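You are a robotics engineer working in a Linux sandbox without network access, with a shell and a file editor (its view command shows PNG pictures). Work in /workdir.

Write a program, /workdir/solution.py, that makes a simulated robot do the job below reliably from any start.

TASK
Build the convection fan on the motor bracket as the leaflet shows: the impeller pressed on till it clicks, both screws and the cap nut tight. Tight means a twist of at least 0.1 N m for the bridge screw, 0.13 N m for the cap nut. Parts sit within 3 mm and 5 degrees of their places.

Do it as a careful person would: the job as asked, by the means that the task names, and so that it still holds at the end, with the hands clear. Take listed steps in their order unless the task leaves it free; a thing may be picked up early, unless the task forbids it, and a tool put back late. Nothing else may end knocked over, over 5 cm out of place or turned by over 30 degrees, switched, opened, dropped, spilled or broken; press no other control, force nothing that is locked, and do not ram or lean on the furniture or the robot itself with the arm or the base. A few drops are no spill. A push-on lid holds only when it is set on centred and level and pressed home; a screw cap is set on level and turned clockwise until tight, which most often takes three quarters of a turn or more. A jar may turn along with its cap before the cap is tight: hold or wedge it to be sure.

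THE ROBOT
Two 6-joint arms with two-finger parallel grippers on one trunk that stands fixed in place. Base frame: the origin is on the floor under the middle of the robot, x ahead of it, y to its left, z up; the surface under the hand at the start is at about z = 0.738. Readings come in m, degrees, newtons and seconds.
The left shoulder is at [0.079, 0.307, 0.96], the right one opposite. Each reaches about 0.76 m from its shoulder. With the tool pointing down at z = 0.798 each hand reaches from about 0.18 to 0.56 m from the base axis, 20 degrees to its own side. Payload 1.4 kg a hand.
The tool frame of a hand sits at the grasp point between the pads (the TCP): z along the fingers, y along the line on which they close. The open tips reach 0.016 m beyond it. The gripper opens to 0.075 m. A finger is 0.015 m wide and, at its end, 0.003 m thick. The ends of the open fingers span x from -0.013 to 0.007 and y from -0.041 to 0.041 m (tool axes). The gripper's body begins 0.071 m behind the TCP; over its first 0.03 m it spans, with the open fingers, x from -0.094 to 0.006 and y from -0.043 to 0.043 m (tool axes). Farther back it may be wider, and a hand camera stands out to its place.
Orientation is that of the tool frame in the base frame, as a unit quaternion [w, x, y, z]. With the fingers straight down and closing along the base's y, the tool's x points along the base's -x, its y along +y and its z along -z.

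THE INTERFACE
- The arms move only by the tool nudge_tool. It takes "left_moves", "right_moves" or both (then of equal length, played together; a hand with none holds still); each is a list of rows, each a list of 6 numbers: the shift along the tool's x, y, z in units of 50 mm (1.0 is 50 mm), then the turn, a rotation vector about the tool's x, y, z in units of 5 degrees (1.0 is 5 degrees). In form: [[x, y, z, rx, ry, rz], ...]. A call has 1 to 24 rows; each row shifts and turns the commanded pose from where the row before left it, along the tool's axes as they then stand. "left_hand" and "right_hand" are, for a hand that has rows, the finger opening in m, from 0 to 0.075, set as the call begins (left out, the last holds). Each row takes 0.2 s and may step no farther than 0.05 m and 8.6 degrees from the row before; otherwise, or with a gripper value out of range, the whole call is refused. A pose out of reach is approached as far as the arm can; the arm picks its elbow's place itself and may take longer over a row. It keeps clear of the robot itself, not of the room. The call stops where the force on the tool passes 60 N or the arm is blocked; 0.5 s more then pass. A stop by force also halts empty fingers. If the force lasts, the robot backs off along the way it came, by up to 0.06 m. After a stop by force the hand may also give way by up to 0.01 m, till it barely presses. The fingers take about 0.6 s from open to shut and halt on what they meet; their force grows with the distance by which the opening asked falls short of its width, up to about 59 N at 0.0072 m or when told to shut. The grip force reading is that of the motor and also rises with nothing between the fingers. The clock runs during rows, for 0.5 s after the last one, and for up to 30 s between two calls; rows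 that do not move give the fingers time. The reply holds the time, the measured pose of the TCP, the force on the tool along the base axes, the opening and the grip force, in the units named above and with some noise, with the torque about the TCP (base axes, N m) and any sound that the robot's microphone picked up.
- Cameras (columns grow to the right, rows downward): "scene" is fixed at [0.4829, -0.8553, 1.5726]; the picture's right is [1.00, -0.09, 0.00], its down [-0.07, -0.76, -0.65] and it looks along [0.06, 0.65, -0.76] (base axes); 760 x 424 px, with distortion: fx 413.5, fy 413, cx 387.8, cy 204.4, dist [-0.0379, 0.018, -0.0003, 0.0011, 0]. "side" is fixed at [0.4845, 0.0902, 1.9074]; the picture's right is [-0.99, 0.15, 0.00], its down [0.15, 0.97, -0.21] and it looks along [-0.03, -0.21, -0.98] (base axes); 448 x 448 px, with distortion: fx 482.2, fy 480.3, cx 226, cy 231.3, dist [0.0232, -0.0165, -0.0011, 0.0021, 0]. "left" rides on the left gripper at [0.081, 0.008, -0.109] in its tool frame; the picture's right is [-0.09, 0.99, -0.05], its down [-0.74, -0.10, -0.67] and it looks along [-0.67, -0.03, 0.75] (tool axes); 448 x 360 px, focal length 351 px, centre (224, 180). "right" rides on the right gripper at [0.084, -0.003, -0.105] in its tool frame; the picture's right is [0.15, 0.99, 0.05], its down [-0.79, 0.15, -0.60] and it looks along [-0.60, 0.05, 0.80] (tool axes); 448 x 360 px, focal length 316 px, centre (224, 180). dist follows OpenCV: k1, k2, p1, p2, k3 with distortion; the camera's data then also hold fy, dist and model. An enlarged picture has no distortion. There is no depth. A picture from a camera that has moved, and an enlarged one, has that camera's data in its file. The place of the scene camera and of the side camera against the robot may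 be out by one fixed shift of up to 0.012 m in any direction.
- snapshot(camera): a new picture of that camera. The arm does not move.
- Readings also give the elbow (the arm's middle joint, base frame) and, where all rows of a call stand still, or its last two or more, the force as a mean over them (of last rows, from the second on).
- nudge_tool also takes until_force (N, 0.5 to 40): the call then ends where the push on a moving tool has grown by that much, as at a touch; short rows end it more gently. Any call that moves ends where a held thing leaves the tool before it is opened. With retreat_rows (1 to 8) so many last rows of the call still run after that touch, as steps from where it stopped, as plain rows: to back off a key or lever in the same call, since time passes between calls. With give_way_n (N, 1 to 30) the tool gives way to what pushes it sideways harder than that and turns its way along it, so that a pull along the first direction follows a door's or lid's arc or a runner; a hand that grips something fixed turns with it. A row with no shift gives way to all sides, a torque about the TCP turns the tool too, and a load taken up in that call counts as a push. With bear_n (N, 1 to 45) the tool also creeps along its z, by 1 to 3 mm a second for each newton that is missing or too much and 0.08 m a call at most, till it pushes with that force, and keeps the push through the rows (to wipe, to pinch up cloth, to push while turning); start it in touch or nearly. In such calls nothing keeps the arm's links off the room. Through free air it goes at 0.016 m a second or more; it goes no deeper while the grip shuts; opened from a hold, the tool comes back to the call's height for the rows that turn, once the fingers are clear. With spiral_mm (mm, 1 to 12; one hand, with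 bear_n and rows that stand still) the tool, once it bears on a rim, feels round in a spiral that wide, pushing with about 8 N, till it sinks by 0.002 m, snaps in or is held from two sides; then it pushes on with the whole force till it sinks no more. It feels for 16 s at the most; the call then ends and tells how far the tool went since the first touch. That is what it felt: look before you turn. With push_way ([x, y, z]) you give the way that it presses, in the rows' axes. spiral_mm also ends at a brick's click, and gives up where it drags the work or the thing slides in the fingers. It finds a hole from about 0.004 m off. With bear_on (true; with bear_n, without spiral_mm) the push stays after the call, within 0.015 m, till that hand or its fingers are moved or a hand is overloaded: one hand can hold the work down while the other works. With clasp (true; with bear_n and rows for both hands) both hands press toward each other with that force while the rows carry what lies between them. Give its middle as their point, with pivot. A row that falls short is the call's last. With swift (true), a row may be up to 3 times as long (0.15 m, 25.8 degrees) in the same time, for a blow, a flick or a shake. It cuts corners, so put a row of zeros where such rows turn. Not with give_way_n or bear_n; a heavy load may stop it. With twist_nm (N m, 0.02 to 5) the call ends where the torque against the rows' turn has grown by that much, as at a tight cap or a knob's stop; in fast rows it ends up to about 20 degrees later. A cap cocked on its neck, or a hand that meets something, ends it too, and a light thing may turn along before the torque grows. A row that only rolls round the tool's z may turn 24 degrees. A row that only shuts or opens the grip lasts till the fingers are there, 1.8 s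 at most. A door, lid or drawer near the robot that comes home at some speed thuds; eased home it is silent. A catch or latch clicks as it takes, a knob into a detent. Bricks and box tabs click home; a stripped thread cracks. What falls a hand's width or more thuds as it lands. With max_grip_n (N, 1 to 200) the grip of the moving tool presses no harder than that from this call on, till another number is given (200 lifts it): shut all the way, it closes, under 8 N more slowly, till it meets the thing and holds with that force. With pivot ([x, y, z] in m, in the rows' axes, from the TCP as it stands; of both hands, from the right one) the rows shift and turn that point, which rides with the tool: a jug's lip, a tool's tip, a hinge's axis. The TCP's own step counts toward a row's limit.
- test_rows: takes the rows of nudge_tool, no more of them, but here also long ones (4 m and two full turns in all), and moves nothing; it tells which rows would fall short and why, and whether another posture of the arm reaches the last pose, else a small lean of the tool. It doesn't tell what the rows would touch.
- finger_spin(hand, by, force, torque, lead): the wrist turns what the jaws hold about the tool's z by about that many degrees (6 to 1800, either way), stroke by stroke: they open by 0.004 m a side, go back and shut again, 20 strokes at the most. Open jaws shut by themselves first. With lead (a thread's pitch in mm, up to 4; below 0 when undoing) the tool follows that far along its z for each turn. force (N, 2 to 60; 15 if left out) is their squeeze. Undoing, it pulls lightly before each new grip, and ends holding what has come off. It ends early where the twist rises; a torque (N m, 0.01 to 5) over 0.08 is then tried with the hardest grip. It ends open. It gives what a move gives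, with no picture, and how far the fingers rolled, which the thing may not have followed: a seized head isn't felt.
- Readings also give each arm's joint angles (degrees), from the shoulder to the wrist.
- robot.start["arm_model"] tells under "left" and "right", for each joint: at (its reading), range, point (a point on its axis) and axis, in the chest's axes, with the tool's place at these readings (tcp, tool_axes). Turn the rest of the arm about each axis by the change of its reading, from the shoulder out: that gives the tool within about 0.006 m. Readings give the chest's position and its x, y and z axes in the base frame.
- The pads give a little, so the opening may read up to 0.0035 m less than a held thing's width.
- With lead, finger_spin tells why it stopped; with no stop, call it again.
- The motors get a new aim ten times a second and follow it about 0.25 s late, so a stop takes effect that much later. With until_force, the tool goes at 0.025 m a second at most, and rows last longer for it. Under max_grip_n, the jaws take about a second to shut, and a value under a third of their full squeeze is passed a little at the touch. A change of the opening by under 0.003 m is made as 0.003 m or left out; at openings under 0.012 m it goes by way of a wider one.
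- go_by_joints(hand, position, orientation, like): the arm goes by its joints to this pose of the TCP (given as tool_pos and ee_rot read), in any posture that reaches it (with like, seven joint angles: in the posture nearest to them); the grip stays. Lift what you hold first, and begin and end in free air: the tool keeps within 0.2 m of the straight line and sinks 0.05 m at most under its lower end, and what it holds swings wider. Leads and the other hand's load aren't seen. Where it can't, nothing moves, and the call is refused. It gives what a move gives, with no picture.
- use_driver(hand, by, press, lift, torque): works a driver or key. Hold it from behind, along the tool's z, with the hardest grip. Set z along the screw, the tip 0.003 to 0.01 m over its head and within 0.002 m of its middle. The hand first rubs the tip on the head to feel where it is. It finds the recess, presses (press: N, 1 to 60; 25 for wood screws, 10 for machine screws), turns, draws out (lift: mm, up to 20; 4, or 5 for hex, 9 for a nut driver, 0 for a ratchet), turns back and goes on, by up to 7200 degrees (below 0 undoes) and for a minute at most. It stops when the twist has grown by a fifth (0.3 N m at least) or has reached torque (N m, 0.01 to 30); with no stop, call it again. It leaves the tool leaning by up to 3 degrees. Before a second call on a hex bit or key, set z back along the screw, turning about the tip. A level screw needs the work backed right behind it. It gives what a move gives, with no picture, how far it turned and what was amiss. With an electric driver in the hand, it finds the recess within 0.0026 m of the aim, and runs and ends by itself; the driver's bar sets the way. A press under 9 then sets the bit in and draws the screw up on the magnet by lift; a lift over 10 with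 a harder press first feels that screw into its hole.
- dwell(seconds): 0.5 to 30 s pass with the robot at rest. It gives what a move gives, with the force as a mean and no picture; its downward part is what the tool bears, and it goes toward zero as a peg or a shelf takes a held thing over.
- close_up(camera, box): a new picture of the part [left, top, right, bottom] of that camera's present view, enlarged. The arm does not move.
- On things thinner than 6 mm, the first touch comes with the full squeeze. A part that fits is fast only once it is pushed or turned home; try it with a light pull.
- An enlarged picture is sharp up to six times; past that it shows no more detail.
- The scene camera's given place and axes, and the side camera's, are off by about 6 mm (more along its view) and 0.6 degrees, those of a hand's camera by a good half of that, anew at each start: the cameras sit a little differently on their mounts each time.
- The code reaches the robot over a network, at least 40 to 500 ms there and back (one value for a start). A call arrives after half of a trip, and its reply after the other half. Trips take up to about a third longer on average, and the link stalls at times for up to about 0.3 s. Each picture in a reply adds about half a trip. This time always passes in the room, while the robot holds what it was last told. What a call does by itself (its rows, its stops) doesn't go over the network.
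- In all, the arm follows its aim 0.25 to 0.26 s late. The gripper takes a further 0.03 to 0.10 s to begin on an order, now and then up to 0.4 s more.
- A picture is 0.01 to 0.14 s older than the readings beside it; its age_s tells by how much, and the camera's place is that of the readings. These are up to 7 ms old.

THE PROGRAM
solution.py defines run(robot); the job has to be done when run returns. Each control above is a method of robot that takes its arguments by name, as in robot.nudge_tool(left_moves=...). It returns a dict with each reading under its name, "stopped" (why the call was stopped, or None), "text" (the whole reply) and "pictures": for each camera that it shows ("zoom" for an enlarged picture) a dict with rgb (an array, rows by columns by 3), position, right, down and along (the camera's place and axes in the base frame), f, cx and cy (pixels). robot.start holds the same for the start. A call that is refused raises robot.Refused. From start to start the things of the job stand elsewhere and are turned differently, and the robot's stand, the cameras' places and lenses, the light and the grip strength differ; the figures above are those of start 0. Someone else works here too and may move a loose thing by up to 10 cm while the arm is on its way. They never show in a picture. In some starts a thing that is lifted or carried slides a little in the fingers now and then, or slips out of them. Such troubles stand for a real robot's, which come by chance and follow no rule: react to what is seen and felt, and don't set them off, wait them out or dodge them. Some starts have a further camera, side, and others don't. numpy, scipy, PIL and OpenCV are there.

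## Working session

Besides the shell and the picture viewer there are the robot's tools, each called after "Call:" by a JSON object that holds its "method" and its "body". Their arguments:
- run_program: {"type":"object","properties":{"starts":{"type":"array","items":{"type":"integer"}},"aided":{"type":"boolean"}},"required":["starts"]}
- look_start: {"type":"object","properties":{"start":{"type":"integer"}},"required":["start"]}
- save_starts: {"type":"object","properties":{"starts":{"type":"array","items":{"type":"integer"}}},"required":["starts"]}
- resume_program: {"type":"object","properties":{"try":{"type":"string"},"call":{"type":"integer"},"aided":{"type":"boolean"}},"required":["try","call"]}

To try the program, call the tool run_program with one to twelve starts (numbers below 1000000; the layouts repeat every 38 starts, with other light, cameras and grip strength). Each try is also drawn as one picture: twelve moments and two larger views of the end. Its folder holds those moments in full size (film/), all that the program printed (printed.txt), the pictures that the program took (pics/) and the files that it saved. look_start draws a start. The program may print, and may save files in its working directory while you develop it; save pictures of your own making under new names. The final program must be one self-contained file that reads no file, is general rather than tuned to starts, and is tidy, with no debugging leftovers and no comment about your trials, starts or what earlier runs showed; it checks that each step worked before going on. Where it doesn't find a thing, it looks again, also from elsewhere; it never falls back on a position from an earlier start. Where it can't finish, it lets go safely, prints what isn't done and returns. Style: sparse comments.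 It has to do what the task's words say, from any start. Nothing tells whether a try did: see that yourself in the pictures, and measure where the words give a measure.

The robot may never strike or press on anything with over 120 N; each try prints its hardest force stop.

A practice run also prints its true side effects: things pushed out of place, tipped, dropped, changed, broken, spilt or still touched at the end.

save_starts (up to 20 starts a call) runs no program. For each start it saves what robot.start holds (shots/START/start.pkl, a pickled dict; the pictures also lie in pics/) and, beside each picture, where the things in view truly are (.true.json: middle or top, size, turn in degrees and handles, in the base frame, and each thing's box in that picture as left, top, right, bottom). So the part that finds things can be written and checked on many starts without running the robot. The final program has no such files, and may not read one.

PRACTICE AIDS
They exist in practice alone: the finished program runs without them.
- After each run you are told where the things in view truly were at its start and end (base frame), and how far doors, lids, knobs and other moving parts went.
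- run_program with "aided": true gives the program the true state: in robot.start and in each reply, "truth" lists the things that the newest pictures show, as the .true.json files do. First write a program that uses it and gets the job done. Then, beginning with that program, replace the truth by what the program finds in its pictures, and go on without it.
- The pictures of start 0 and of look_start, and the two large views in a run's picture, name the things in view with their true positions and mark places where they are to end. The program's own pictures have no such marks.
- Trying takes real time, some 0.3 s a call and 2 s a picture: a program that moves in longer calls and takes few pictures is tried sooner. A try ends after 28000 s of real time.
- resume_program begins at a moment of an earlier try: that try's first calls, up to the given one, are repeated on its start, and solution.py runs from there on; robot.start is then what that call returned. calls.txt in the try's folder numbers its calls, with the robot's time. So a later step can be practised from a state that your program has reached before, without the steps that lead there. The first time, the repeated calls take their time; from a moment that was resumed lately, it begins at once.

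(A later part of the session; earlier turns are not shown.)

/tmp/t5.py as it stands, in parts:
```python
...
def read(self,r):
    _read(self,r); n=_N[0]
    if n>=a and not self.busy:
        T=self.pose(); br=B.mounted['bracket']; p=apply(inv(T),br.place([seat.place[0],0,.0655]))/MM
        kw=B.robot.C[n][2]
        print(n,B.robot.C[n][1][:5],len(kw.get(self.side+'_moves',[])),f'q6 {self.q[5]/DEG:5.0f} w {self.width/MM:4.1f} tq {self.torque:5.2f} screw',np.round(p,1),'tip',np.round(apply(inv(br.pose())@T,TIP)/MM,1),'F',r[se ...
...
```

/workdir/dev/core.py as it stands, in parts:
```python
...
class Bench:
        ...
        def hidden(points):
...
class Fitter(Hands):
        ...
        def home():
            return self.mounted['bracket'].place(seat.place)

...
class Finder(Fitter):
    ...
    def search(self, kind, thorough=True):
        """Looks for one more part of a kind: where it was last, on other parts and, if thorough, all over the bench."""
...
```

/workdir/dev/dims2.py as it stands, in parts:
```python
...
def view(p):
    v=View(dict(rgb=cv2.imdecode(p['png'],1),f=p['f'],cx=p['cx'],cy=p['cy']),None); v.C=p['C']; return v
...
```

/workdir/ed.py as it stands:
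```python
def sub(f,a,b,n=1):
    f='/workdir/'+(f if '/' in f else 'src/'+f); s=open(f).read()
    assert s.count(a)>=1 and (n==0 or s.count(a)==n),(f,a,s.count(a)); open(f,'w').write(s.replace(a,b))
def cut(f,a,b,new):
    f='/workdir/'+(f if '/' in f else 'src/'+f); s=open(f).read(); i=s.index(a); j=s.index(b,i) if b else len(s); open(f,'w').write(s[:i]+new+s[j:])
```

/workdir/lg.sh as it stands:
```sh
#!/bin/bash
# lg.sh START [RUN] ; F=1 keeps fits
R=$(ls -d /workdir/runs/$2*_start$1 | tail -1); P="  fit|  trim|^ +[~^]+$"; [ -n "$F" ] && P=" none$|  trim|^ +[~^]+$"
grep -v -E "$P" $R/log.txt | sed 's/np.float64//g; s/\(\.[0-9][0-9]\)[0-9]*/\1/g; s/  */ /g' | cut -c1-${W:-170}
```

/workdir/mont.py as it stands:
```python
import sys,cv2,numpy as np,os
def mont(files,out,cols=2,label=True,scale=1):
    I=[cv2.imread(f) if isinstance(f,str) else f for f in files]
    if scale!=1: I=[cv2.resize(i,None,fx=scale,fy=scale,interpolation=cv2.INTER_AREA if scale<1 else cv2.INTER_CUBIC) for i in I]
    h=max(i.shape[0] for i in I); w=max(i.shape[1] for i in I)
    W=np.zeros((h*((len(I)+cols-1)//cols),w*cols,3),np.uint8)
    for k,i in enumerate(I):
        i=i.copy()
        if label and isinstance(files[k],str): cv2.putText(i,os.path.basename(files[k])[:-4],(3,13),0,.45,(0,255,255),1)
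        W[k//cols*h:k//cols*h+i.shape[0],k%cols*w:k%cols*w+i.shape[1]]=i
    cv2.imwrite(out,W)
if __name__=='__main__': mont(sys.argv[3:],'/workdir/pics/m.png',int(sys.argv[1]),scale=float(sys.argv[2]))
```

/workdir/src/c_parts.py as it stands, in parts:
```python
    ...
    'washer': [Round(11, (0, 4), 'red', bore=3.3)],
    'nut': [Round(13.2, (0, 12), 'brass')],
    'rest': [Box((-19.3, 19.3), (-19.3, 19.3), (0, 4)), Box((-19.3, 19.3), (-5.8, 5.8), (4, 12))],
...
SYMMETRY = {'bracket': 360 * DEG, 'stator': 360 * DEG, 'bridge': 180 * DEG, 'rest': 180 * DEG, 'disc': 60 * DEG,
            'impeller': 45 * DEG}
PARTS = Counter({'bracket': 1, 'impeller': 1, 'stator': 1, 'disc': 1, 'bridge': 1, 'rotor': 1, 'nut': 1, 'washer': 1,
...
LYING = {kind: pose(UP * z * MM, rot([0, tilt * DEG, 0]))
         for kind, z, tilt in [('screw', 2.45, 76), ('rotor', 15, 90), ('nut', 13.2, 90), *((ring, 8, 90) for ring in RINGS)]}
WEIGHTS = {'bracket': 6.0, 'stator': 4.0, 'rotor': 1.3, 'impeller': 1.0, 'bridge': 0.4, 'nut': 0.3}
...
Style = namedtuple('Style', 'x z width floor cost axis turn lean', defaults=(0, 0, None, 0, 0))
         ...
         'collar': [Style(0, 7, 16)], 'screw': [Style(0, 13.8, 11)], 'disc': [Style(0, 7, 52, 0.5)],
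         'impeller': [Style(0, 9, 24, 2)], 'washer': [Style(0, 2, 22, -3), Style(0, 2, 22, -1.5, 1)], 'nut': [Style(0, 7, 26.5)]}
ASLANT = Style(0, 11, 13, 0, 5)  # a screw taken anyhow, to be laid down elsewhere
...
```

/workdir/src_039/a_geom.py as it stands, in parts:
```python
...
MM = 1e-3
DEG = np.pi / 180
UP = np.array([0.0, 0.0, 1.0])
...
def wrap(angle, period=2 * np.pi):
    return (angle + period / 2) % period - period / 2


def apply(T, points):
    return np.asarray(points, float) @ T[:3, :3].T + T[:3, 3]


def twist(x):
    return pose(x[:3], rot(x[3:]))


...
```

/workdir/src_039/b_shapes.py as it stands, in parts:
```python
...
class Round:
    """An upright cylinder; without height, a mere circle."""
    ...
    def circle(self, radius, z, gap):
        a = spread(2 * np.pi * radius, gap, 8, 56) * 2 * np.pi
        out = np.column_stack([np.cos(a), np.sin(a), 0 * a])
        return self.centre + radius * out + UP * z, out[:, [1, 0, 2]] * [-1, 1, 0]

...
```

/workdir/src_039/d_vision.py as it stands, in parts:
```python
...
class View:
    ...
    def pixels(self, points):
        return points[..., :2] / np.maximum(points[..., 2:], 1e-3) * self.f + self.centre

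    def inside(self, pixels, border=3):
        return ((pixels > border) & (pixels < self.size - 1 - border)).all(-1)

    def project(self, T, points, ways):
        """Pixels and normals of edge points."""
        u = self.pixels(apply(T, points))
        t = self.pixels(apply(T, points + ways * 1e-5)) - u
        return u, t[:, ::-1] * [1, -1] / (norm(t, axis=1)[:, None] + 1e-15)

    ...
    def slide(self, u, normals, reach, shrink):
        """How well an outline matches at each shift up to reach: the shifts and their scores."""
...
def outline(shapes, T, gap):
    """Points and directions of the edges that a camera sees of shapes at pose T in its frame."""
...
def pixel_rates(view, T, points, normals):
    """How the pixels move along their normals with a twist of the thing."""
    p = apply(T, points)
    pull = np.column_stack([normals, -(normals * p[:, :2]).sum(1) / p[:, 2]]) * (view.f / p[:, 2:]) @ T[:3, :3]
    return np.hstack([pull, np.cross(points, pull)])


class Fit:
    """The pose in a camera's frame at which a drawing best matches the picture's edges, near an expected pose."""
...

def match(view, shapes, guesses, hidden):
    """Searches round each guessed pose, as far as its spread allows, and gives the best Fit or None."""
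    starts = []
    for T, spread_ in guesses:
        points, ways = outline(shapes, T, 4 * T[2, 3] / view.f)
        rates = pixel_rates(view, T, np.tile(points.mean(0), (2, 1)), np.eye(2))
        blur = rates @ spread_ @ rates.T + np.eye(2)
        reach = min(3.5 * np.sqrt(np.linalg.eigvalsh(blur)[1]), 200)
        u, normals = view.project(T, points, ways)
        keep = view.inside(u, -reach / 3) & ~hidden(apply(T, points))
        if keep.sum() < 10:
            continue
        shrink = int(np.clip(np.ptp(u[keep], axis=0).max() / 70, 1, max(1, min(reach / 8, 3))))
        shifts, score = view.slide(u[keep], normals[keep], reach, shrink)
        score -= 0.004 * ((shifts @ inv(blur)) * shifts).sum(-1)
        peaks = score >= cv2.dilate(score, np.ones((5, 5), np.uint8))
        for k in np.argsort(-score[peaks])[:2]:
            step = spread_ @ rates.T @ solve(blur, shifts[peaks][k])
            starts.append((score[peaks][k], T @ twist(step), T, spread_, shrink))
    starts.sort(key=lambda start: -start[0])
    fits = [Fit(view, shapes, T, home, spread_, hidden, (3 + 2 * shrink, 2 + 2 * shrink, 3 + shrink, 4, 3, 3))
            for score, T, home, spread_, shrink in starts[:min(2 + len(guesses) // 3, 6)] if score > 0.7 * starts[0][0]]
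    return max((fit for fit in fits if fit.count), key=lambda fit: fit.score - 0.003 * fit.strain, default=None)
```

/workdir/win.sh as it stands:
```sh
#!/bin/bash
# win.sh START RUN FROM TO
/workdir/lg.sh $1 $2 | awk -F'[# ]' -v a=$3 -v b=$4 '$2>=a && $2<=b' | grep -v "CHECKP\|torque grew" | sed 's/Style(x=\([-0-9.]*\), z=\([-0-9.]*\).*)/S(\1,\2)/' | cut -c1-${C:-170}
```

```bash
cd /workdir && cat src/b_shapes.py | sed -n 1,108p
```

```text
# ---------------------------------------------------------------- shapes

def spread(length, gap, least, most):
    n = int(np.clip(length / gap, least, most))
    return (np.arange(n) + 0.5) / max(n, 1)


class Lines:
    """Straight edges that hide nothing."""
    solid, tone = False, None

    def __init__(self, pairs):
        self.pairs = np.array(pairs, float) * MM

    def edges(self, eye, gap):
        points, ways = [], []
        for a, b in self.pairs:
            length = norm(b - a)
            share = spread(length, gap, 0, 24)[:, None]
            points.append(a + share * (b - a))
            ways.append(0 * share + (b - a) / length)
        return np.vstack(points), np.vstack(ways)


class Hull:
    """A convex solid round some corners."""

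    def __init__(self, corners):
        self.corners = np.array(corners, float) * MM
        self.planes = np.unique(ConvexHull(self.corners).equations.round(9), axis=0)

    def distance(self, points):
        return (self.planes[:, :3] @ points.T + self.planes[:, 3:]).max(0)

    def hides(self, eye, points, margin):
        rate = (points - eye) @ self.planes[:, :3].T + 1e-15
        t = (margin - self.planes[:, 3] - self.planes[:, :3] @ eye) / rate
        return np.where(rate < 0, t, 0).max(1) < np.where(rate > 0, t, 1).min(1).clip(max=1)


class Box(Hull, Lines):
    solid = True

    def __init__(self, xs, ys, zs, tone=None, turn=0.0):
        corners = np.array(list(itertools.product(xs, ys, zs)), float) @ rot(UP * turn).T
        Hull.__init__(self, corners)
        Lines.__init__(self, [corners[[i, i | bit]] for i in range(8) for bit in (1, 2, 4) if not i & bit])
        self.tone = tone

    def skin(self, gap):
        sides = self.corners[[4, 2, 1]] - self.corners[0]
        grid = np.array(list(itertools.product(*(np.linspace(0, 1, int(norm(s) / gap) + 2) for s in sides))))
        return self.corners[0] + grid[((grid == 0) | (grid == 1)).any(1)] @ sides


class Round:
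    """An upright cylinder; without height, a mere circle."""

    def __init__(self, radius, zs, tone=None, x=0.0, bore=0.0):
        self.radius, self.bore, self.tone = radius * MM, bore * MM, tone
        self.low, self.high = np.broadcast_to(zs, 2) * MM
        self.centre = np.array([x * MM, 0, 0])
        self.solid = self.high > self.low

    def circle(self, radius, z, gap):
        a = spread(2 * np.pi * radius, gap, 8, 56) * 2 * np.pi
        out = np.column_stack([np.cos(a), np.sin(a), 0 * a])
        return self.centre + radius * out + UP * z, out[:, [1, 0, 2]] * [-1, 1, 0]

    def edges(self, eye, gap):
        parts = [self.circle(r, self.high, gap) for r in (self.radius, self.bore) if r]
        offset = eye - self.centre
        if self.solid and norm(offset[:2]) > self.radius:
            parts.append(self.circle(self.radius, self.low, gap))
            seen = (self.high - self.low) * norm(offset[:2]) / norm(offset)
            z = self.low + spread(seen, gap, 0, 20)[:, None] * (self.high - self.low)
            for side in (1, -1):
                a = bearing(offset) + side * np.arccos(self.radius / norm(offset[:2]))
                parts.append((self.centre + self.radius * np.array([np.cos(a), np.sin(a), 0]) + z * UP, 0 * z + UP))
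        return np.vstack([p[0] for p in parts]), np.vstack([p[1] for p in parts])

    def hides(self, eye, points, margin):
        ray, e = points - eye, (eye - self.centre)[:2]
        a, b = (ray[:, :2] ** 2).sum(1) + 1e-15, ray[:, :2] @ e
        half = np.sqrt(np.maximum(b * b - a * (e @ e - (self.radius + margin) ** 2), 0))
        ends = np.sort((np.array([[self.low - margin], [self.high + margin]]) - eye[2]) / (ray[:, 2] + 1e-15), 0)
        enter, leave = np.maximum((-b - half) / a, ends[0]).clip(0), np.minimum((-b + half) / a, ends[1]).clip(max=1)
        half = np.sqrt(np.maximum(b * b - a * (e @ e - self.bore ** 2), 0))
        return (enter < leave) & ((enter < (-b - half) / a) | (leave > (-b + half) / a))

    def skin(self, gap):
        rings = [(self.radius, z) for z in np.linspace(self.low, self.high, int((self.high - self.low) / gap) + 2)]
        rings += [(r, self.high) for r in np.arange(self.radius - gap, self.bore, -gap)]
        return np.vstack([self.circle(r, z, gap)[0] for r, z in rings])


def path(*corners):
    return Lines(list(zip(corners, corners[1:])))


def patch(xs, ys, z):
    return path(*[(xs[i], ys[j], z) for i, j in ((0, 0), (0, 1), (1, 1), (1, 0), (0, 0))])


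def vanes(count, radii, half, zs, tone):
    return [Box(radii, (-half, half), zs, tone, 2 * np.pi * k / count) for k in range(count)]
```

```bash
cd /workdir && C=200 ./win.sh 7 039 975 1130 | grep -v "REPLY" | head -90
```

```text
#979 shifted nut False
#982 peck nut 0 [-0.63 -0.69 -3.21] [-0.7, -1.5, 0.6] T(3,3,128 y-129 t1)
#983 slid 0.0 [ 1.03 -0.71 0.9 ] [1.5, 1.0, 1.2] T(0,2,126 y-129 t2)
#994 shifted bracket False
#995 unseen T(10,28,100 y-15 t165)
#995 TROUBLE the nut is not where it should be [([383, -117, 856], -15.0, 165)]
#997 SEARCH nut [array([ 0.41, -0.11, 0.87])] False [([383, -117, 856], -15.0, 165)]
#1000 cand nut [317.93 -93.48 745.18] 0.58
#1001 confirm right nut [316.19 -90.47 746.78] 0.27 1.00 104 1.00 0.00
#1001 confirm right nut [ 327.04 -106.88 750.78] 0.51 1.00 122 1.00 0.00
#1001 cand nut [351.8 64.18 745.18] 0.57
#1002 confirm right nut [349.82 67.23 750.17] 0.50 0.69 74 0.90 0.00
#1002 confirm right nut [346.09 48.27 756.84] 0.44 0.66 67 0.73 0.00
#1002 cand nut [345.62 17.34 745.18] 0.57
#1003 confirm right nut [339.38 18.9 744.86] 0.38 0.51 54 0.58 0.00
#1003 confirm right nut [350.91 7.52 756.96] 0.66 0.90 104 1.00 0.00
#1003 FOUND nut [348.19 10.47 755.36] 0.0 None [([383, -117, 856], -15.0, 165)]
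#1003 PLAN nut inf
#1003 DRAW nut right [-8. 0.] [-17.5 -30.31 0. ] 1.92 [([383, -117, 856], -15.0, 165)]
#1007 shifted nut False
#1014 draw [ 6.71 -0.83 11.43] [-0.2, 0.6, 1.3] [([383, -117, 856], -15.0, 165)]
#1015 drawn [-11.34 -30.34 5.91] [2.1, 2.6, -0.7] [([383, -117, 856], -15.0, 165)]
#1020 shifted nut False
#1020 PLAN nut inf
#1020 halfway nut 6 12.12 inf
#1020 PICK nut [315.27 -13.64 754.73] right tilt 0.0 room 10.00 cost 0.06 S(0,7) q [ 50.22 45.42 1.24 43.
#1022 TROUBLE the nut is not where it should be [([383, -117, 856], -15.0, 165)]
#1023 SEARCH nut [array([ 0.31, -0.02, 0.75])] False [([383, -117, 856], -15.0, 165)]
#1025 cand nut [349.95 18.09 745.19] 0.55
#1026 confirm right nut [347.33 20.06 745.66] 0.18 1.00 99 0.98 0.00
#1026 confirm right nut [357.85 15.08 759.57] 0.48 1.00 121 0.98 0.00
#1026 cand nut [ 289.44 -136.23 745.19] 0.52
#1027 confirm right nut [ 292.57 -137.72 743.28] 0.32 0.72 71 0.83 0.00
#1027 confirm right nut [ 282.22 -139.44 763.48] 0.30 1.00 118 0.90 0.00
#1027 cand nut [359.79 67.29 745.19] 0.48
#1028 confirm right nut [356.65 65.99 744.52] 0.17 1.00 104 0.98 0.00
#1028 confirm right nut [364.46 57.93 756.13] 0.38 1.00 120 0.96 0.00
#1030 cand nut [ 308.09 -105.88 745.19] 0.54
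#1031 confirm right nut [ 310.65 -107.56 746.31] 0.22 0.46 43 0.90 0.00
#1031 confirm right nut [304.5 -95.39 758.25] 0.44 0.64 77 1.00 0.00
#1031 cand nut [380.97 236.55 745.19] 0.54
#1032 confirm right nut [375.82 239.27 746.25] 0.32 0.61 63 0.77 0.00
#1032 confirm right nut [371.16 224.42 759.63] 0.45 0.60 59 0.60 0.00
#1032 cand nut [321.31 -49.96 745.19] 0.51
#1033 confirm right nut [323.45 -52.85 744.77] 0.23 1.00 97 0.85 0.00
#1033 confirm right nut [315.27 -44.33 757.86] 0.32 1.00 118 1.00 0.00
#1035 cand nut [318.71 -56.41 745.19] 0.52
#1036 confirm scene nut [320.57 -58.06 744.59] 0.25 0.92 91 0.85 0.01
#1036 confirm scene nut [310.32 -65.29 762.44] 0.31 1.00 99 1.00 0.00
#1036 cand nut [315.15 -87. 745.19] 0.49
#1037 confirm scene nut [312.62 -86.52 744.48] 0.23 1.00 99 1.00 0.00
#1037 confirm scene nut [315.42 -92.96 757.45] 0.27 1.00 103 1.00 0.00
#1037 cand nut [563.38 -47.52 745.19] 0.48
#1038 confirm scene nut [559.41 -43.07 745.83] 0.32 0.65 64 0.19 0.56
#1038 confirm scene nut [555.12 -54.71 758.05] 0.43 0.79 80 0.33 0.21
#1039 cand nut [327.74 -46.38 745.19] 0.54
#1040 confirm side nut [329.13 -48.62 744.89] 0.18 1.00 86 0.98 0.00
#1040 confirm side nut [322.23 -49.59 757.77] 0.34 1.00 101 1.00 0.00
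#1040 cand nut [318.88 -85.88 745.19] 0.53
#1041 confirm side nut [318.95 -82.98 744.37] 0.22 0.94 81 1.00 0.00
#1041 confirm side nut [331.38 -78.89 758.86] 0.54 0.82 83 0.75 0.00
#1041 cand nut [345.76 41.3 745.19] 0.5
#1042 confirm side nut [342.68 42.15 745. ] 0.23 1.00 82 1.00 0.00
#1042 confirm side nut [345.62 54.34 757.32] 0.46 1.00 101 1.00 0.00
#1048 confirm right nut [417.55 -52.27 754.04] 0.39 0.53 47 0.00 0.96
#1048 confirm right nut [413.99 -34.95 767.46] 0.45 1.00 111 0.00 0.18
#1050 confirm right nut [369.78 -71.66 751.98] 0.05 0.31 28 0.27 1.00
#1050 confirm right nut [368.09 -77.25 765.66] 0.19 0.36 39 0.00 1.17
#1059 confirm left nut [ 408.26 -108.18 845.13] 0.23 0.71 66 0.00 1.45
#1059 confirm left nut [ 413.09 -106.23 861.3 ] 0.28 1.00 108 0.00 0.61
#1060 confirm left nut [ 411.76 -110.77 846.68] 0.24 0.80 77 0.00 1.44
#1060 confirm left nut [ 410.39 -105.33 862.14] 0.30 0.93 103 0.00 0.56
#1061 confirm left nut [ 406.79 -113.75 839.57] 0.44 0.52 49 0.00 1.09
#1061 confirm left nut [ 398.81 -148.2 858.96] 0.39 0.95 104 0.00 0.51
#1062 confirm left nut [ 408.47 -111.53 843.65] 0.49 0.35 33 0.00 1.12
#1062 confirm left nut [ 380.05 -120.66 858.69] 0.39 0.98 102 0.94 0.51
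#1063 confirm left nut [407.99 -52.13 842.84] 0.26 0.76 68 0.00 0.85
#1063 confirm left nut [402.68 -37.06 855.57] 0.43 1.00 110 0.08 0.28
#1064 confirm left nut [436.09 -88.2 847.25] 0.09 0.97 88 0.00 1.00
#1064 confirm left nut [440.6 -61.06 857.87] 0.46 0.47 52 0.00 0.52
#1065 confirm left nut [ 458.47 -126.31 847.98] 0.15 1.00 95 0.00 1.00
#1065 confirm left nut [ 462.13 -111.49 858.91] 0.34 0.79 87 0.00 0.62
#1066 confirm left nut [ 457.22 -136.9 843.9 ] 0.11 0.58 55 0.00 1.00
#1066 confirm left nut [ 436.77 -140.43 859.52] 0.28 0.88 94 0.00 0.54
#1067 confirm left nut [ 398.25 -154.26 843.63] 0.14 0.69 68 0.00 1.00
#1067 confirm left nut [ 417.15 -157.98 858.29] 0.39 1.00 93 0.00 0.59
#1068 confirm left nut [ 378.85 -120.03 841.74] 0.37 0.66 63 0.92 1.00
#1068 confirm left nut [ 388.18 -145.21 854.89] 0.37 1.00 84 0.06 0.68
#1069 confirm left nut [ 382.09 -117.49 842.64] 0.34 0.71 68 0.92 1.00
#1069 confirm left nut [ 385.04 -111.36 856.62] 0.38 0.98 105 1.00 0.66
```

```bash
cd /workdir && F=1 C=200 ./win.sh 7 039 955 996 | grep -v "REPLY" | head -70; for s in 2 3 4 8 9 16 18; do ./lg.sh $s 039 | grep -A3 "peck nut" | grep -E "peck nut|slid" ; done
```

```text
#955 slid 0.0 [ 2.55 -2.97 0.06] [-0.3, -0.2, 5.9] T(-2,-1,112 y95 t1)
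#960 fit left impeller score 0.79 n 464 share 0.66 strain 12.7 d [ 0.68 -0.94 1.09] [ 0.32 0.26 -0.66]
#960 fit left impeller score 0.79 n 465 share 0.67 strain 6.2 d [ 0.62 -0.75 1.21] [ 0.49 0.39 -0.69]
#960 fit left impeller score 0.79 n 473 share 0.68 strain 1.7 d [-0.04 0.12 0.08] [ 0.07 0.05 -0.01]
#960 fit left rotor score 0.71 n 21 share 0.11 strain 2.5 d [ 0.02 0.02 -0.02] [-0.71 -0.29 0. ]
#960 fit left washer score 0.98 n 45 share 0.60 strain 0.8 d [ 0.44 0.13 -0.96] [-0.03 -0. 0. ]
#961 fit left washer score 0.98 n 86 share 0.60 strain 0.9 d [-0.04 -0. 0.03] [ 0.06 -0.02 -0. ]
#961 fit left impeller score 0.46 n 249 share 0.17 strain 1.2 d [ 0.01 -0.05 -0.03] [ 0.02 0.03 -0.02]
#961 fit left rotor score 0.67 n 96 share 0.23 strain 2.3 d [0.03 0.03 0.03] [-0.69 -0.36 -0. ]
#961 seated True [ -0.03 -0.29 111.08] [-0.02 0.04] T(-0,-1,111 y95 t0)
#961 PLAN nut 0.83
#961 PICK nut [ 581.8 -264.7 744.89] right tilt 0.0 room 10.00 cost 0.61 S(0,7) q [ -1.22 73.61 -53.42 70
#965 fit right nut score 0.80 n 95 share 1.00 strain 0.3 d [-0.81 0.44 -0.37] [ 0.01 0.13 -3.35]
#965 fit right nut score 0.74 n 95 share 1.00 strain 0.0 d [-0.78 0.53 -0.19] [0.02 0.03 1.79]
#968 fit right nut score 0.65 n 102 share 1.00 strain 3.1 d [ 1. -0.53 0.81] [ 0.02 -0.16 2.71]
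#968 fit right nut score 0.68 n 102 share 1.00 strain 1.0 d [ 1. -0.69 0.55] [ 0.04 -0.08 -5.23]
#971 pick miss [-0.94 0.63 0.63]
#972 width 25.1 55.8 [([591, -267, 766], 112.0, 2)]
#973 MOUNT nut right short 0.0 q [ 27.58 41.13 -22.24 71.53 -0.76 -0.46]
#976 fit right nut score 0.42 n 77 share 0.72 strain 14.8 d [2.44 1.46 1.37] [-0.42 1.4 0.01]
#976 fit right nut score 0.45 n 74 share 0.69 strain 2.2 d [1.7 1.13 2.71] [-0.46 1.82 0.01]
#976 fit right impeller score 0.58 n 121 share 0.09 strain 2.3 d [-0.8 0.77 0.23] [-0.1 -0.23 -0.08]
#976 fit right washer score 0.93 n 75 share 0.63 strain 0.1 d [ 0.06 -0.14 -0.04] [0.05 0.11 0. ]
#979 fit right nut score 0.35 n 77 share 0.70 strain 0.1 d [-0.05 -0.02 0.05] [-0.03 0.11 0. ]
#979 fit right nut score 0.39 n 70 share 0.62 strain 0.6 d [-0.92 -0.48 1.81] [-0.01 0.2 -0. ]
#979 fit right nut score 0.35 n 77 share 0.70 strain 0.1 d [-0.05 -0.02 0.05] [-0.03 0.11 0. ]
#979 fit right nut score 0.44 n 68 share 0.60 strain 0.5 d [-1.79 -1.03 3.43] [-0.03 0.23 -0. ]
#979 shifted nut False
#979 fit right impeller score 0.65 n 112 share 0.08 strain 2.1 d [-0.43 -0.29 -0.33] [ 0.11 0.09 -0.04]
#979 fit right washer score 0.92 n 38 share 0.29 strain 1.9 d [0.11 0.08 0.04] [-0.07 -0. -0.01]
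#982 peck nut 0 [-0.63 -0.69 -3.21] [-0.7, -1.5, 0.6] T(3,3,128 y-129 t1)
#983 slid 0.0 [ 1.03 -0.71 0.9 ] [1.5, 1.0, 1.2] T(0,2,126 y-129 t2)
#988 fit right impeller score 0.69 n 625 share 0.75 strain 3.2 d [-0.85 -2.12 0.28] [ 0.02 -0.2 -0.01]
#988 fit right impeller score 0.71 n 606 share 0.75 strain 7.5 d [-0.85 -2.07 0.22] [ 0.33 -0.76 -0.05]
#988 fit right impeller score 0.70 n 621 share 0.75 strain 0.4 d [-0.02 -0.01 0.07] [ 0.03 -0.07 -0. ]
#988 fit right nut score 0.19 n 90 share 1.00 strain 1.8 d [-0.05 -0.54 -1.85] [ 0.15 -0.05 -0. ]
#989 fit right nut score 0.16 n 103 share 1.00 strain 2.1 d [-0.03 -0.61 -1.96] [ 0.11 -0.08 -0. ]
#989 fit right nut score 0.15 n 103 share 1.00 strain 0.8 d [ 0.16 -0.5 -2.41] [ 0.27 -0.33 0.01]
#991 fit right impeller score 0.68 n 672 share 0.86 strain 3.8 d [-0.65 1.02 -0.35] [ 0.33 -0.15 0.32]
#991 fit right impeller score 0.68 n 671 share 0.86 strain 2.8 d [-0.64 1.08 -0.39] [ 0.48 -0.26 0.3 ]
#991 fit right impeller score 0.67 n 684 share 0.87 strain 0.5 d [-0. 0.08 -0.13] [ 0.06 -0.03 -0.01]
#991 fit right nut score 0.25 n 89 share 1.00 strain 6.5 d [-0.81 -0.56 -3.33] [ 0.24 -0.25 -0.01]
#991 fit right washer score 0.68 n 16 share 0.19 strain 1.7 d [-0.28 -0.14 0.44] [ 0.05 0.04 -0.01]
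#992 fit right nut score 0.17 n 103 share 1.00 strain 3.8 d [ 0.1 -0.64 -3.27] [ 0.04 0.13 -0. ]
#992 fit right nut score 0.23 n 102 share 1.00 strain 2.6 d [ -0.43 -0.15 -12.44] [-0.05 1.12 -0.02]
#994 fit right bracket score 0.67 n 50 share 0.14 strain 2.6 d [1.28 1.39 0.51] [ 0.14 -0.2 0.32]
#994 fit right bracket score 0.75 n 50 share 0.14 strain 0.8 d [1.49 1.6 0.17] [ 0.09 -0.1 0.39]
#994 shifted bracket False
#994 fit right impeller score 0.64 n 708 share 0.90 strain 10.0 d [-0.89 -0.3 -0.22] [ 0.12 -0.39 -0.41]
#994 fit right stator score 0.73 n 36 share 0.07 strain 0.8 d [ 0.03 -0.06 0.1 ] [-0.01 0.01 -0.04]
#994 fit right nut score 0.16 n 92 share 1.00 strain 1.7 d [-0.23 -0.1 -2.12] [-0.07 0.29 -0. ]
#994 fit right washer score 0.23 n 26 share 0.30 strain 0.6 d [-0.07 -0.07 0.21] [ 0.05 -0.02 0. ]
#995 fit right nut score 0.15 n 104 share 1.00 strain 2.5 d [-0.36 -0.07 -2.86] [ 0.05 -0.01 -0.01]
#995 fit right nut score 0.17 n 102 share 1.00 strain 2.9 d [ 0.07 0.04 -15.45] [ 0.48 -0.67 -0.01]
#995 unseen T(10,28,100 y-15 t165)
#995 TROUBLE the nut is not where it should be [([383, -117, 856], -15.0, 165)]
#1264 peck nut 0 [-1.05 -1.05 -0.78] [-2.4, -1.7, 1.6] T(0,-1,127 y178 t1)
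#1267 peck nut 1 [-1.05 -0.36 -0.85] [-2.3, -1.0, 1.0] T(0,-1,127 y178 t1)
#1276 peck nut 2 [-0.15 -0.53 -5.13] [-3.0, -1.8, 0.9] T(0,1,123 y178 t0)
#1276 slid 0.0 [-0.62 -0.98 0.81] [-3.0, -1.8, 0.9] T(0,1,123 y178 t0)
#854 peck nut 0 [-0.04 -0.32 -5.24] [-1.5, -0.6, 1.5] T(-1,-1,122 y101 t0)
#854 slid 0.0 [ 0.25 -0.35 0.6 ] [-1.5, -0.6, 1.5] T(-1,-1,122 y101 t0)
#814 peck nut 0 [-0.28 -0.79 -4.88] [-1.9, -0.4, 1.0] T(0,0,123 y-86 t0)
#814 slid 0.0 [-0.42 -0.86 0.9 ] [-1.9, -0.4, 1.0] T(0,0,123 y-86 t0)
#1083 peck nut 0 [-0.94 0.79 -5.41] [-3.3, 1.8, 0.4] T(-1,-1,122 y-109 t0)
#1083 slid 0.0 [-0.78 1.08 0.3 ] [-3.3, 1.8, 0.4] T(-1,-1,122 y-109 t0)
#891 peck nut 0 [-1.44 1.53 -1.59] [-1.9, 1.4, 2.9] T(1,3,127 y15 t1)
#896 peck nut 1 [-0.23 0.6 -0.86] [-1.3, 0.8, 0.8] T(-1,1,127 y15 t1)
#903 peck nut 2 [ 0.52 0.67 -1.81] [0.3, 0.3, -0.4] T(2,1,126 y15 t1)
#905 slid 0.0 [ 0.73 -0.14 1.26] [2.7, -2.1, 1.1] T(1,-0,123 y15 t0)
#1148 peck nut 0 [-0.14 0.12 -3.06] [-1.7, -0.1, 0.5] T(-1,-3,125 y69 t1)
#1149 slid 0.0 [-0.25 0.49 -0.94] [2.5, 0.9, 8.0] T(-0,-2,122 y68 t1)
#1264 peck nut 0 [-0.48 0.11 -3.2 ] [-1.2, -0.6, -1.3] T(-0,-1,124 y-167 t2)
#1265 slid 0.0 [ 0.35 0.46 -0.33] [2.4, 1.2, 6.8] T(-0,-1,122 y-167 t0)
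```

```bash
cd /workdir && R=runs/039_start7 && python3 mont.py 3 1 $R/f0965.jpg $R/f0968.jpg $R/f0976.jpg $R/f0979.jpg $R/f0988.jpg $R/f0991.jpg
```

```text
(no output)
```

View /workdir/pics/m.png

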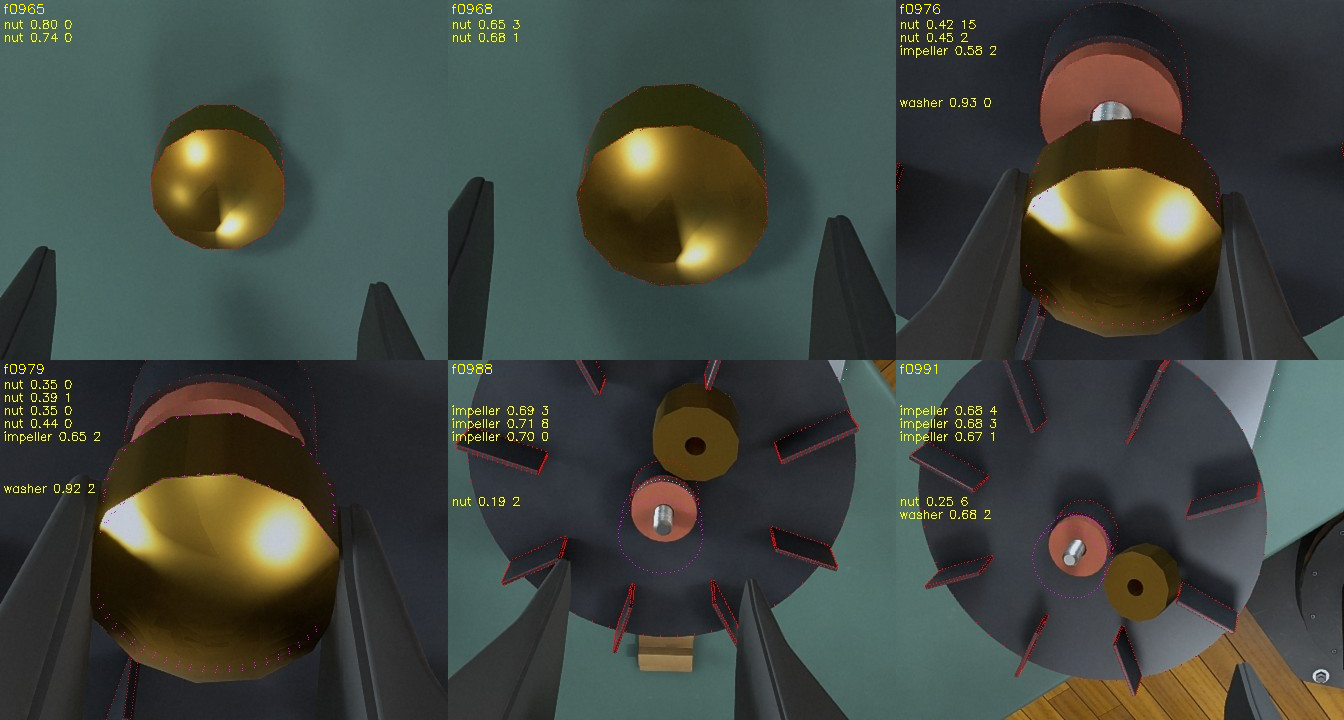

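```bash
cd /workdir && cat ed.py && cat src/a_geom.py | sed -n 1,75p && python3 - <<'E'
exec(open('/workdir/ed.py').read())
sub('src/b_shapes.py','''    """An upright cylinder; without height, a mere circle."""

    def __init__(self, radius, zs, tone=None, x=0.0, bore=0.0):
        self.radius, self.bore, self.tone = radius * MM, bore * MM, tone
''','''    """An upright cylinder, smooth or with flats; without height, a mere circle."""

    def __init__(self, radius, zs, tone=None, x=0.0, bore=0.0, flats=720):
        self.radius, self.bore, self.tone, self.facet = radius * MM, bore * MM, tone, 2 * np.pi / flats
''')
sub('src/b_shapes.py','''        out = np.column_stack([np.cos(a), np.sin(a), 0 * a])
        return self.centre + radius * out + UP * z, out[:, [1, 0, 2]] * [-1, 1, 0]
''','''        out, normal = (np.column_stack([np.cos(b), np.sin(b), 0 * b]) for b in (a, a - wrap(a, self.facet)))
        return self.centre + radius * out / (out * normal).sum(1)[:, None] + UP * z, normal[:, [1, 0, 2]] * [-1, 1, 0]
''')
sub('src/c_parts.py',"'nut': [Round(13.2, (0, 12), 'brass')],","'nut': [Round(13, (0, 12), 'brass', flats=12), Round(3.1, 0)],")
sub('src/c_parts.py',"'impeller': 45 * DEG}","'impeller': 45 * DEG, 'nut': 30 * DEG}")
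sub('src/c_parts.py',"('nut', 13.2, 90)","('nut', 13, 90)")
sub('src/c_parts.py',"'nut': [Style(0, 7, 26.5)]}","'nut': [Style(0, 7, 26.3)]}")
cut('src/d_vision.py','def match(view','    return max((fit for fit in fits','''def leads(view, shapes, home, spread_, hidden):
    """Poses near a guessed one at which the outline fits roughly, with their scores and the grain of the search."""
    points, ways = outline(shapes, home, 4 * home[2, 3] / view.f)
    ray = points.mean(0) - inv(home)[:3, 3]
    rates = np.vstack([pixel_rates(view, home, np.tile(points.mean(0), (2, 1)), np.eye(2)), [*ray / (ray @ ray), 0, 0, 0]])
    blur = rates @ spread_ @ rates.T + np.diag([1, 1, 1e-8])
    reach, u = min(3.5 * np.sqrt(np.linalg.eigvalsh(blur[:2, :2])[1]), 200), view.pixels(apply(home, points))
    keep = view.inside(u, -reach / 3) & ~hidden(apply(home, points))
    if keep.sum() < 10:
        return
    size, swell = np.ptp(u[keep], axis=0).max(), inv(blur)[2, 2] ** -0.5
    shrink = int(np.clip(size / 70, 1, max(1, min(reach / 8, 3))))
    for farther in (0, -1.3, 1.3) if size * swell > 3.5 else (0,):
        T = home @ twist(spread_ @ rates.T @ solve(blur, [0, 0, farther * swell]))
        shifts, score = view.slide(*view.project(T, points[keep], ways[keep]), reach, shrink)
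        score -= 0.004 * (((shifts @ inv(blur[:2, :2])) * shifts).sum(-1) + farther ** 2)
        peaks = score >= cv2.dilate(score, np.ones((5, 5), np.uint8))
        for k in np.argsort(-score[peaks])[:2]:
            yield score[peaks][k], T @ twist(spread_ @ rates[:2].T @ solve(blur[:2, :2], shifts[peaks][k])), shrink


def match(view, shapes, guesses, hidden):
    """Searches round each guessed pose, as far as its spread allows, and gives the best Fit or None."""
    starts = sorted(((*lead, guess) for guess in guesses for lead in leads(view, shapes, *guess, hidden)),
                    key=lambda start: -start[0])
    fits = [Fit(view, shapes, T, *guess, hidden, (3 + 2 * shrink, 2 + 2 * shrink, 3 + shrink, 4, 3, 3))
            for score, T, shrink, guess in starts[:min(2 + len(starts) // 6, 6)] if score > 0.7 * starts[0][0]]
''')
E
tail -12 src/d_vision.py; cat /tmp/t5.py; cat dev/off.py
```

```text
def sub(f,a,b,n=1):
    f='/workdir/'+(f if '/' in f else 'src/'+f); s=open(f).read()
    assert s.count(a)>=1 and (n==0 or s.count(a)==n),(f,a,s.count(a)); open(f,'w').write(s.replace(a,b))
def cut(f,a,b,new):
    f='/workdir/'+(f if '/' in f else 'src/'+f); s=open(f).read(); i=s.index(a); j=s.index(b,i) if b else len(s); open(f,'w').write(s[:i]+new+s[j:])
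"""Builds the convection fan. Lengths are in metres, except the part drawings, which are in millimetres."""
import itertools
from collections import Counter, namedtuple
from contextlib import suppress

import cv2
import numpy as np
from numpy.linalg import inv, norm, solve
from scipy.ndimage import binary_erosion
from scipy.spatial import ConvexHull, cKDTree
from scipy.spatial.transform import Rotation

MM = 1e-3
DEG = np.pi / 180
UP = np.array([0.0, 0.0, 1.0])


class Trouble(Exception):
    """A step did not work out."""


# ---------------------------------------------------------------- geometry

def rot(vector):
    return cv2.Rodrigues(np.array(vector, float))[0]


def pose(place=(0, 0, 0), axes=None):
    T = np.eye(4)
    T[:3, 3] = place
    if axes is not None:
        T[:3, :3] = axes
    return T


def yawed(angle, place=(0, 0, 0)):
    return pose(place, rot(UP * angle))


def yaw_of(T):
    return np.arctan2(T[1, 0], T[0, 0])


def bearing(vector):
    return np.arctan2(vector[1], vector[0])


def wrap(angle, period=2 * np.pi):
    return (angle + period / 2) % period - period / 2


def apply(T, points):
    return np.asarray(points, float) @ T[:3, :3].T + T[:3, 3]


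def twist(x):
    return pose(x[:3], rot(x[3:]))


def untwist(T):
    w = np.array([T[2, 1] - T[1, 2], T[0, 2] - T[2, 0], T[1, 0] - T[0, 1]]) / 2
    if T[0, 0] + T[1, 1] + T[2, 2] < 2.9999:
        w = Rotation.from_matrix(T[:3, :3]).as_rotvec()
    return np.concatenate([T[:3, 3], w])


def angle_between(a, b):
    return np.arctan2(norm(np.cross(a, b)), np.dot(a, b))


def swing(a, b):
    """The least rotation that takes direction a to direction b."""
    axis = np.cross(a, b)
    return rot(axis / max(norm(axis), 1e-12) * angle_between(a, b))

            yield score[peaks][k], T @ twist(spread_ @ rates[:2].T @ solve(blur[:2, :2], shifts[peaks][k])), shrink


def match(view, shapes, guesses, hidden):
    """Searches round each guessed pose, as far as its spread allows, and gives the best Fit or None."""
    starts = sorted(((*lead, guess) for guess in guesses for lead in leads(view, shapes, *guess, hidden)),
                    key=lambda start: -start[0])
    fits = [Fit(view, shapes, T, *guess, hidden, (3 + 2 * shrink, 2 + 2 * shrink, 3 + shrink, 4, 3, 3))
            for score, T, shrink, guess in starts[:min(2 + len(starts) // 6, 6)] if score > 0.7 * starts[0][0]]
    return max((fit for fit in fits if fit.count), key=lambda fit: fit.score - 0.003 * fit.strain, default=None)


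src=open('/workdir/dev/replay.py').read().replace("exec(open('/workdir/dev/off.py').read())","exec(open('/workdir/dev/lib039.py').read()); import sys; SAVE_FITS=False")
exec(src); _OUT=open('/dev/null','w')
s,a,b=map(int,sys.argv[1:4]); run=f'039_start{s}'
B=load_state(run,before(run,a),Replay(run,b)); seat=next(x for x in B.seats if not x.done)
_read=Arm.read
def read(self,r):
    _read(self,r); n=_N[0]
    if n>=a and not self.busy:
        T=self.pose(); br=B.mounted['bracket']; p=apply(inv(T),br.place([seat.place[0],0,.0655]))/MM
        kw=B.robot.C[n][2]
        print(n,B.robot.C[n][1][:5],len(kw.get(self.side+'_moves',[])),f'q6 {self.q[5]/DEG:5.0f} w {self.width/MM:4.1f} tq {self.torque:5.2f} screw',np.round(p,1),'tip',np.round(apply(inv(br.pose())@T,TIP)/MM,1),'F',r[self.side+'_contact_force'],'tilt',np.round(T[:2,2]/DEG,1))
Arm.read=read
try: B.fill(seat)
except (End,Trouble): pass
exec(open('/workdir/dev/lib.py').read())
import sys; _OUT=sys.stdout; SAVE_FITS=False
```

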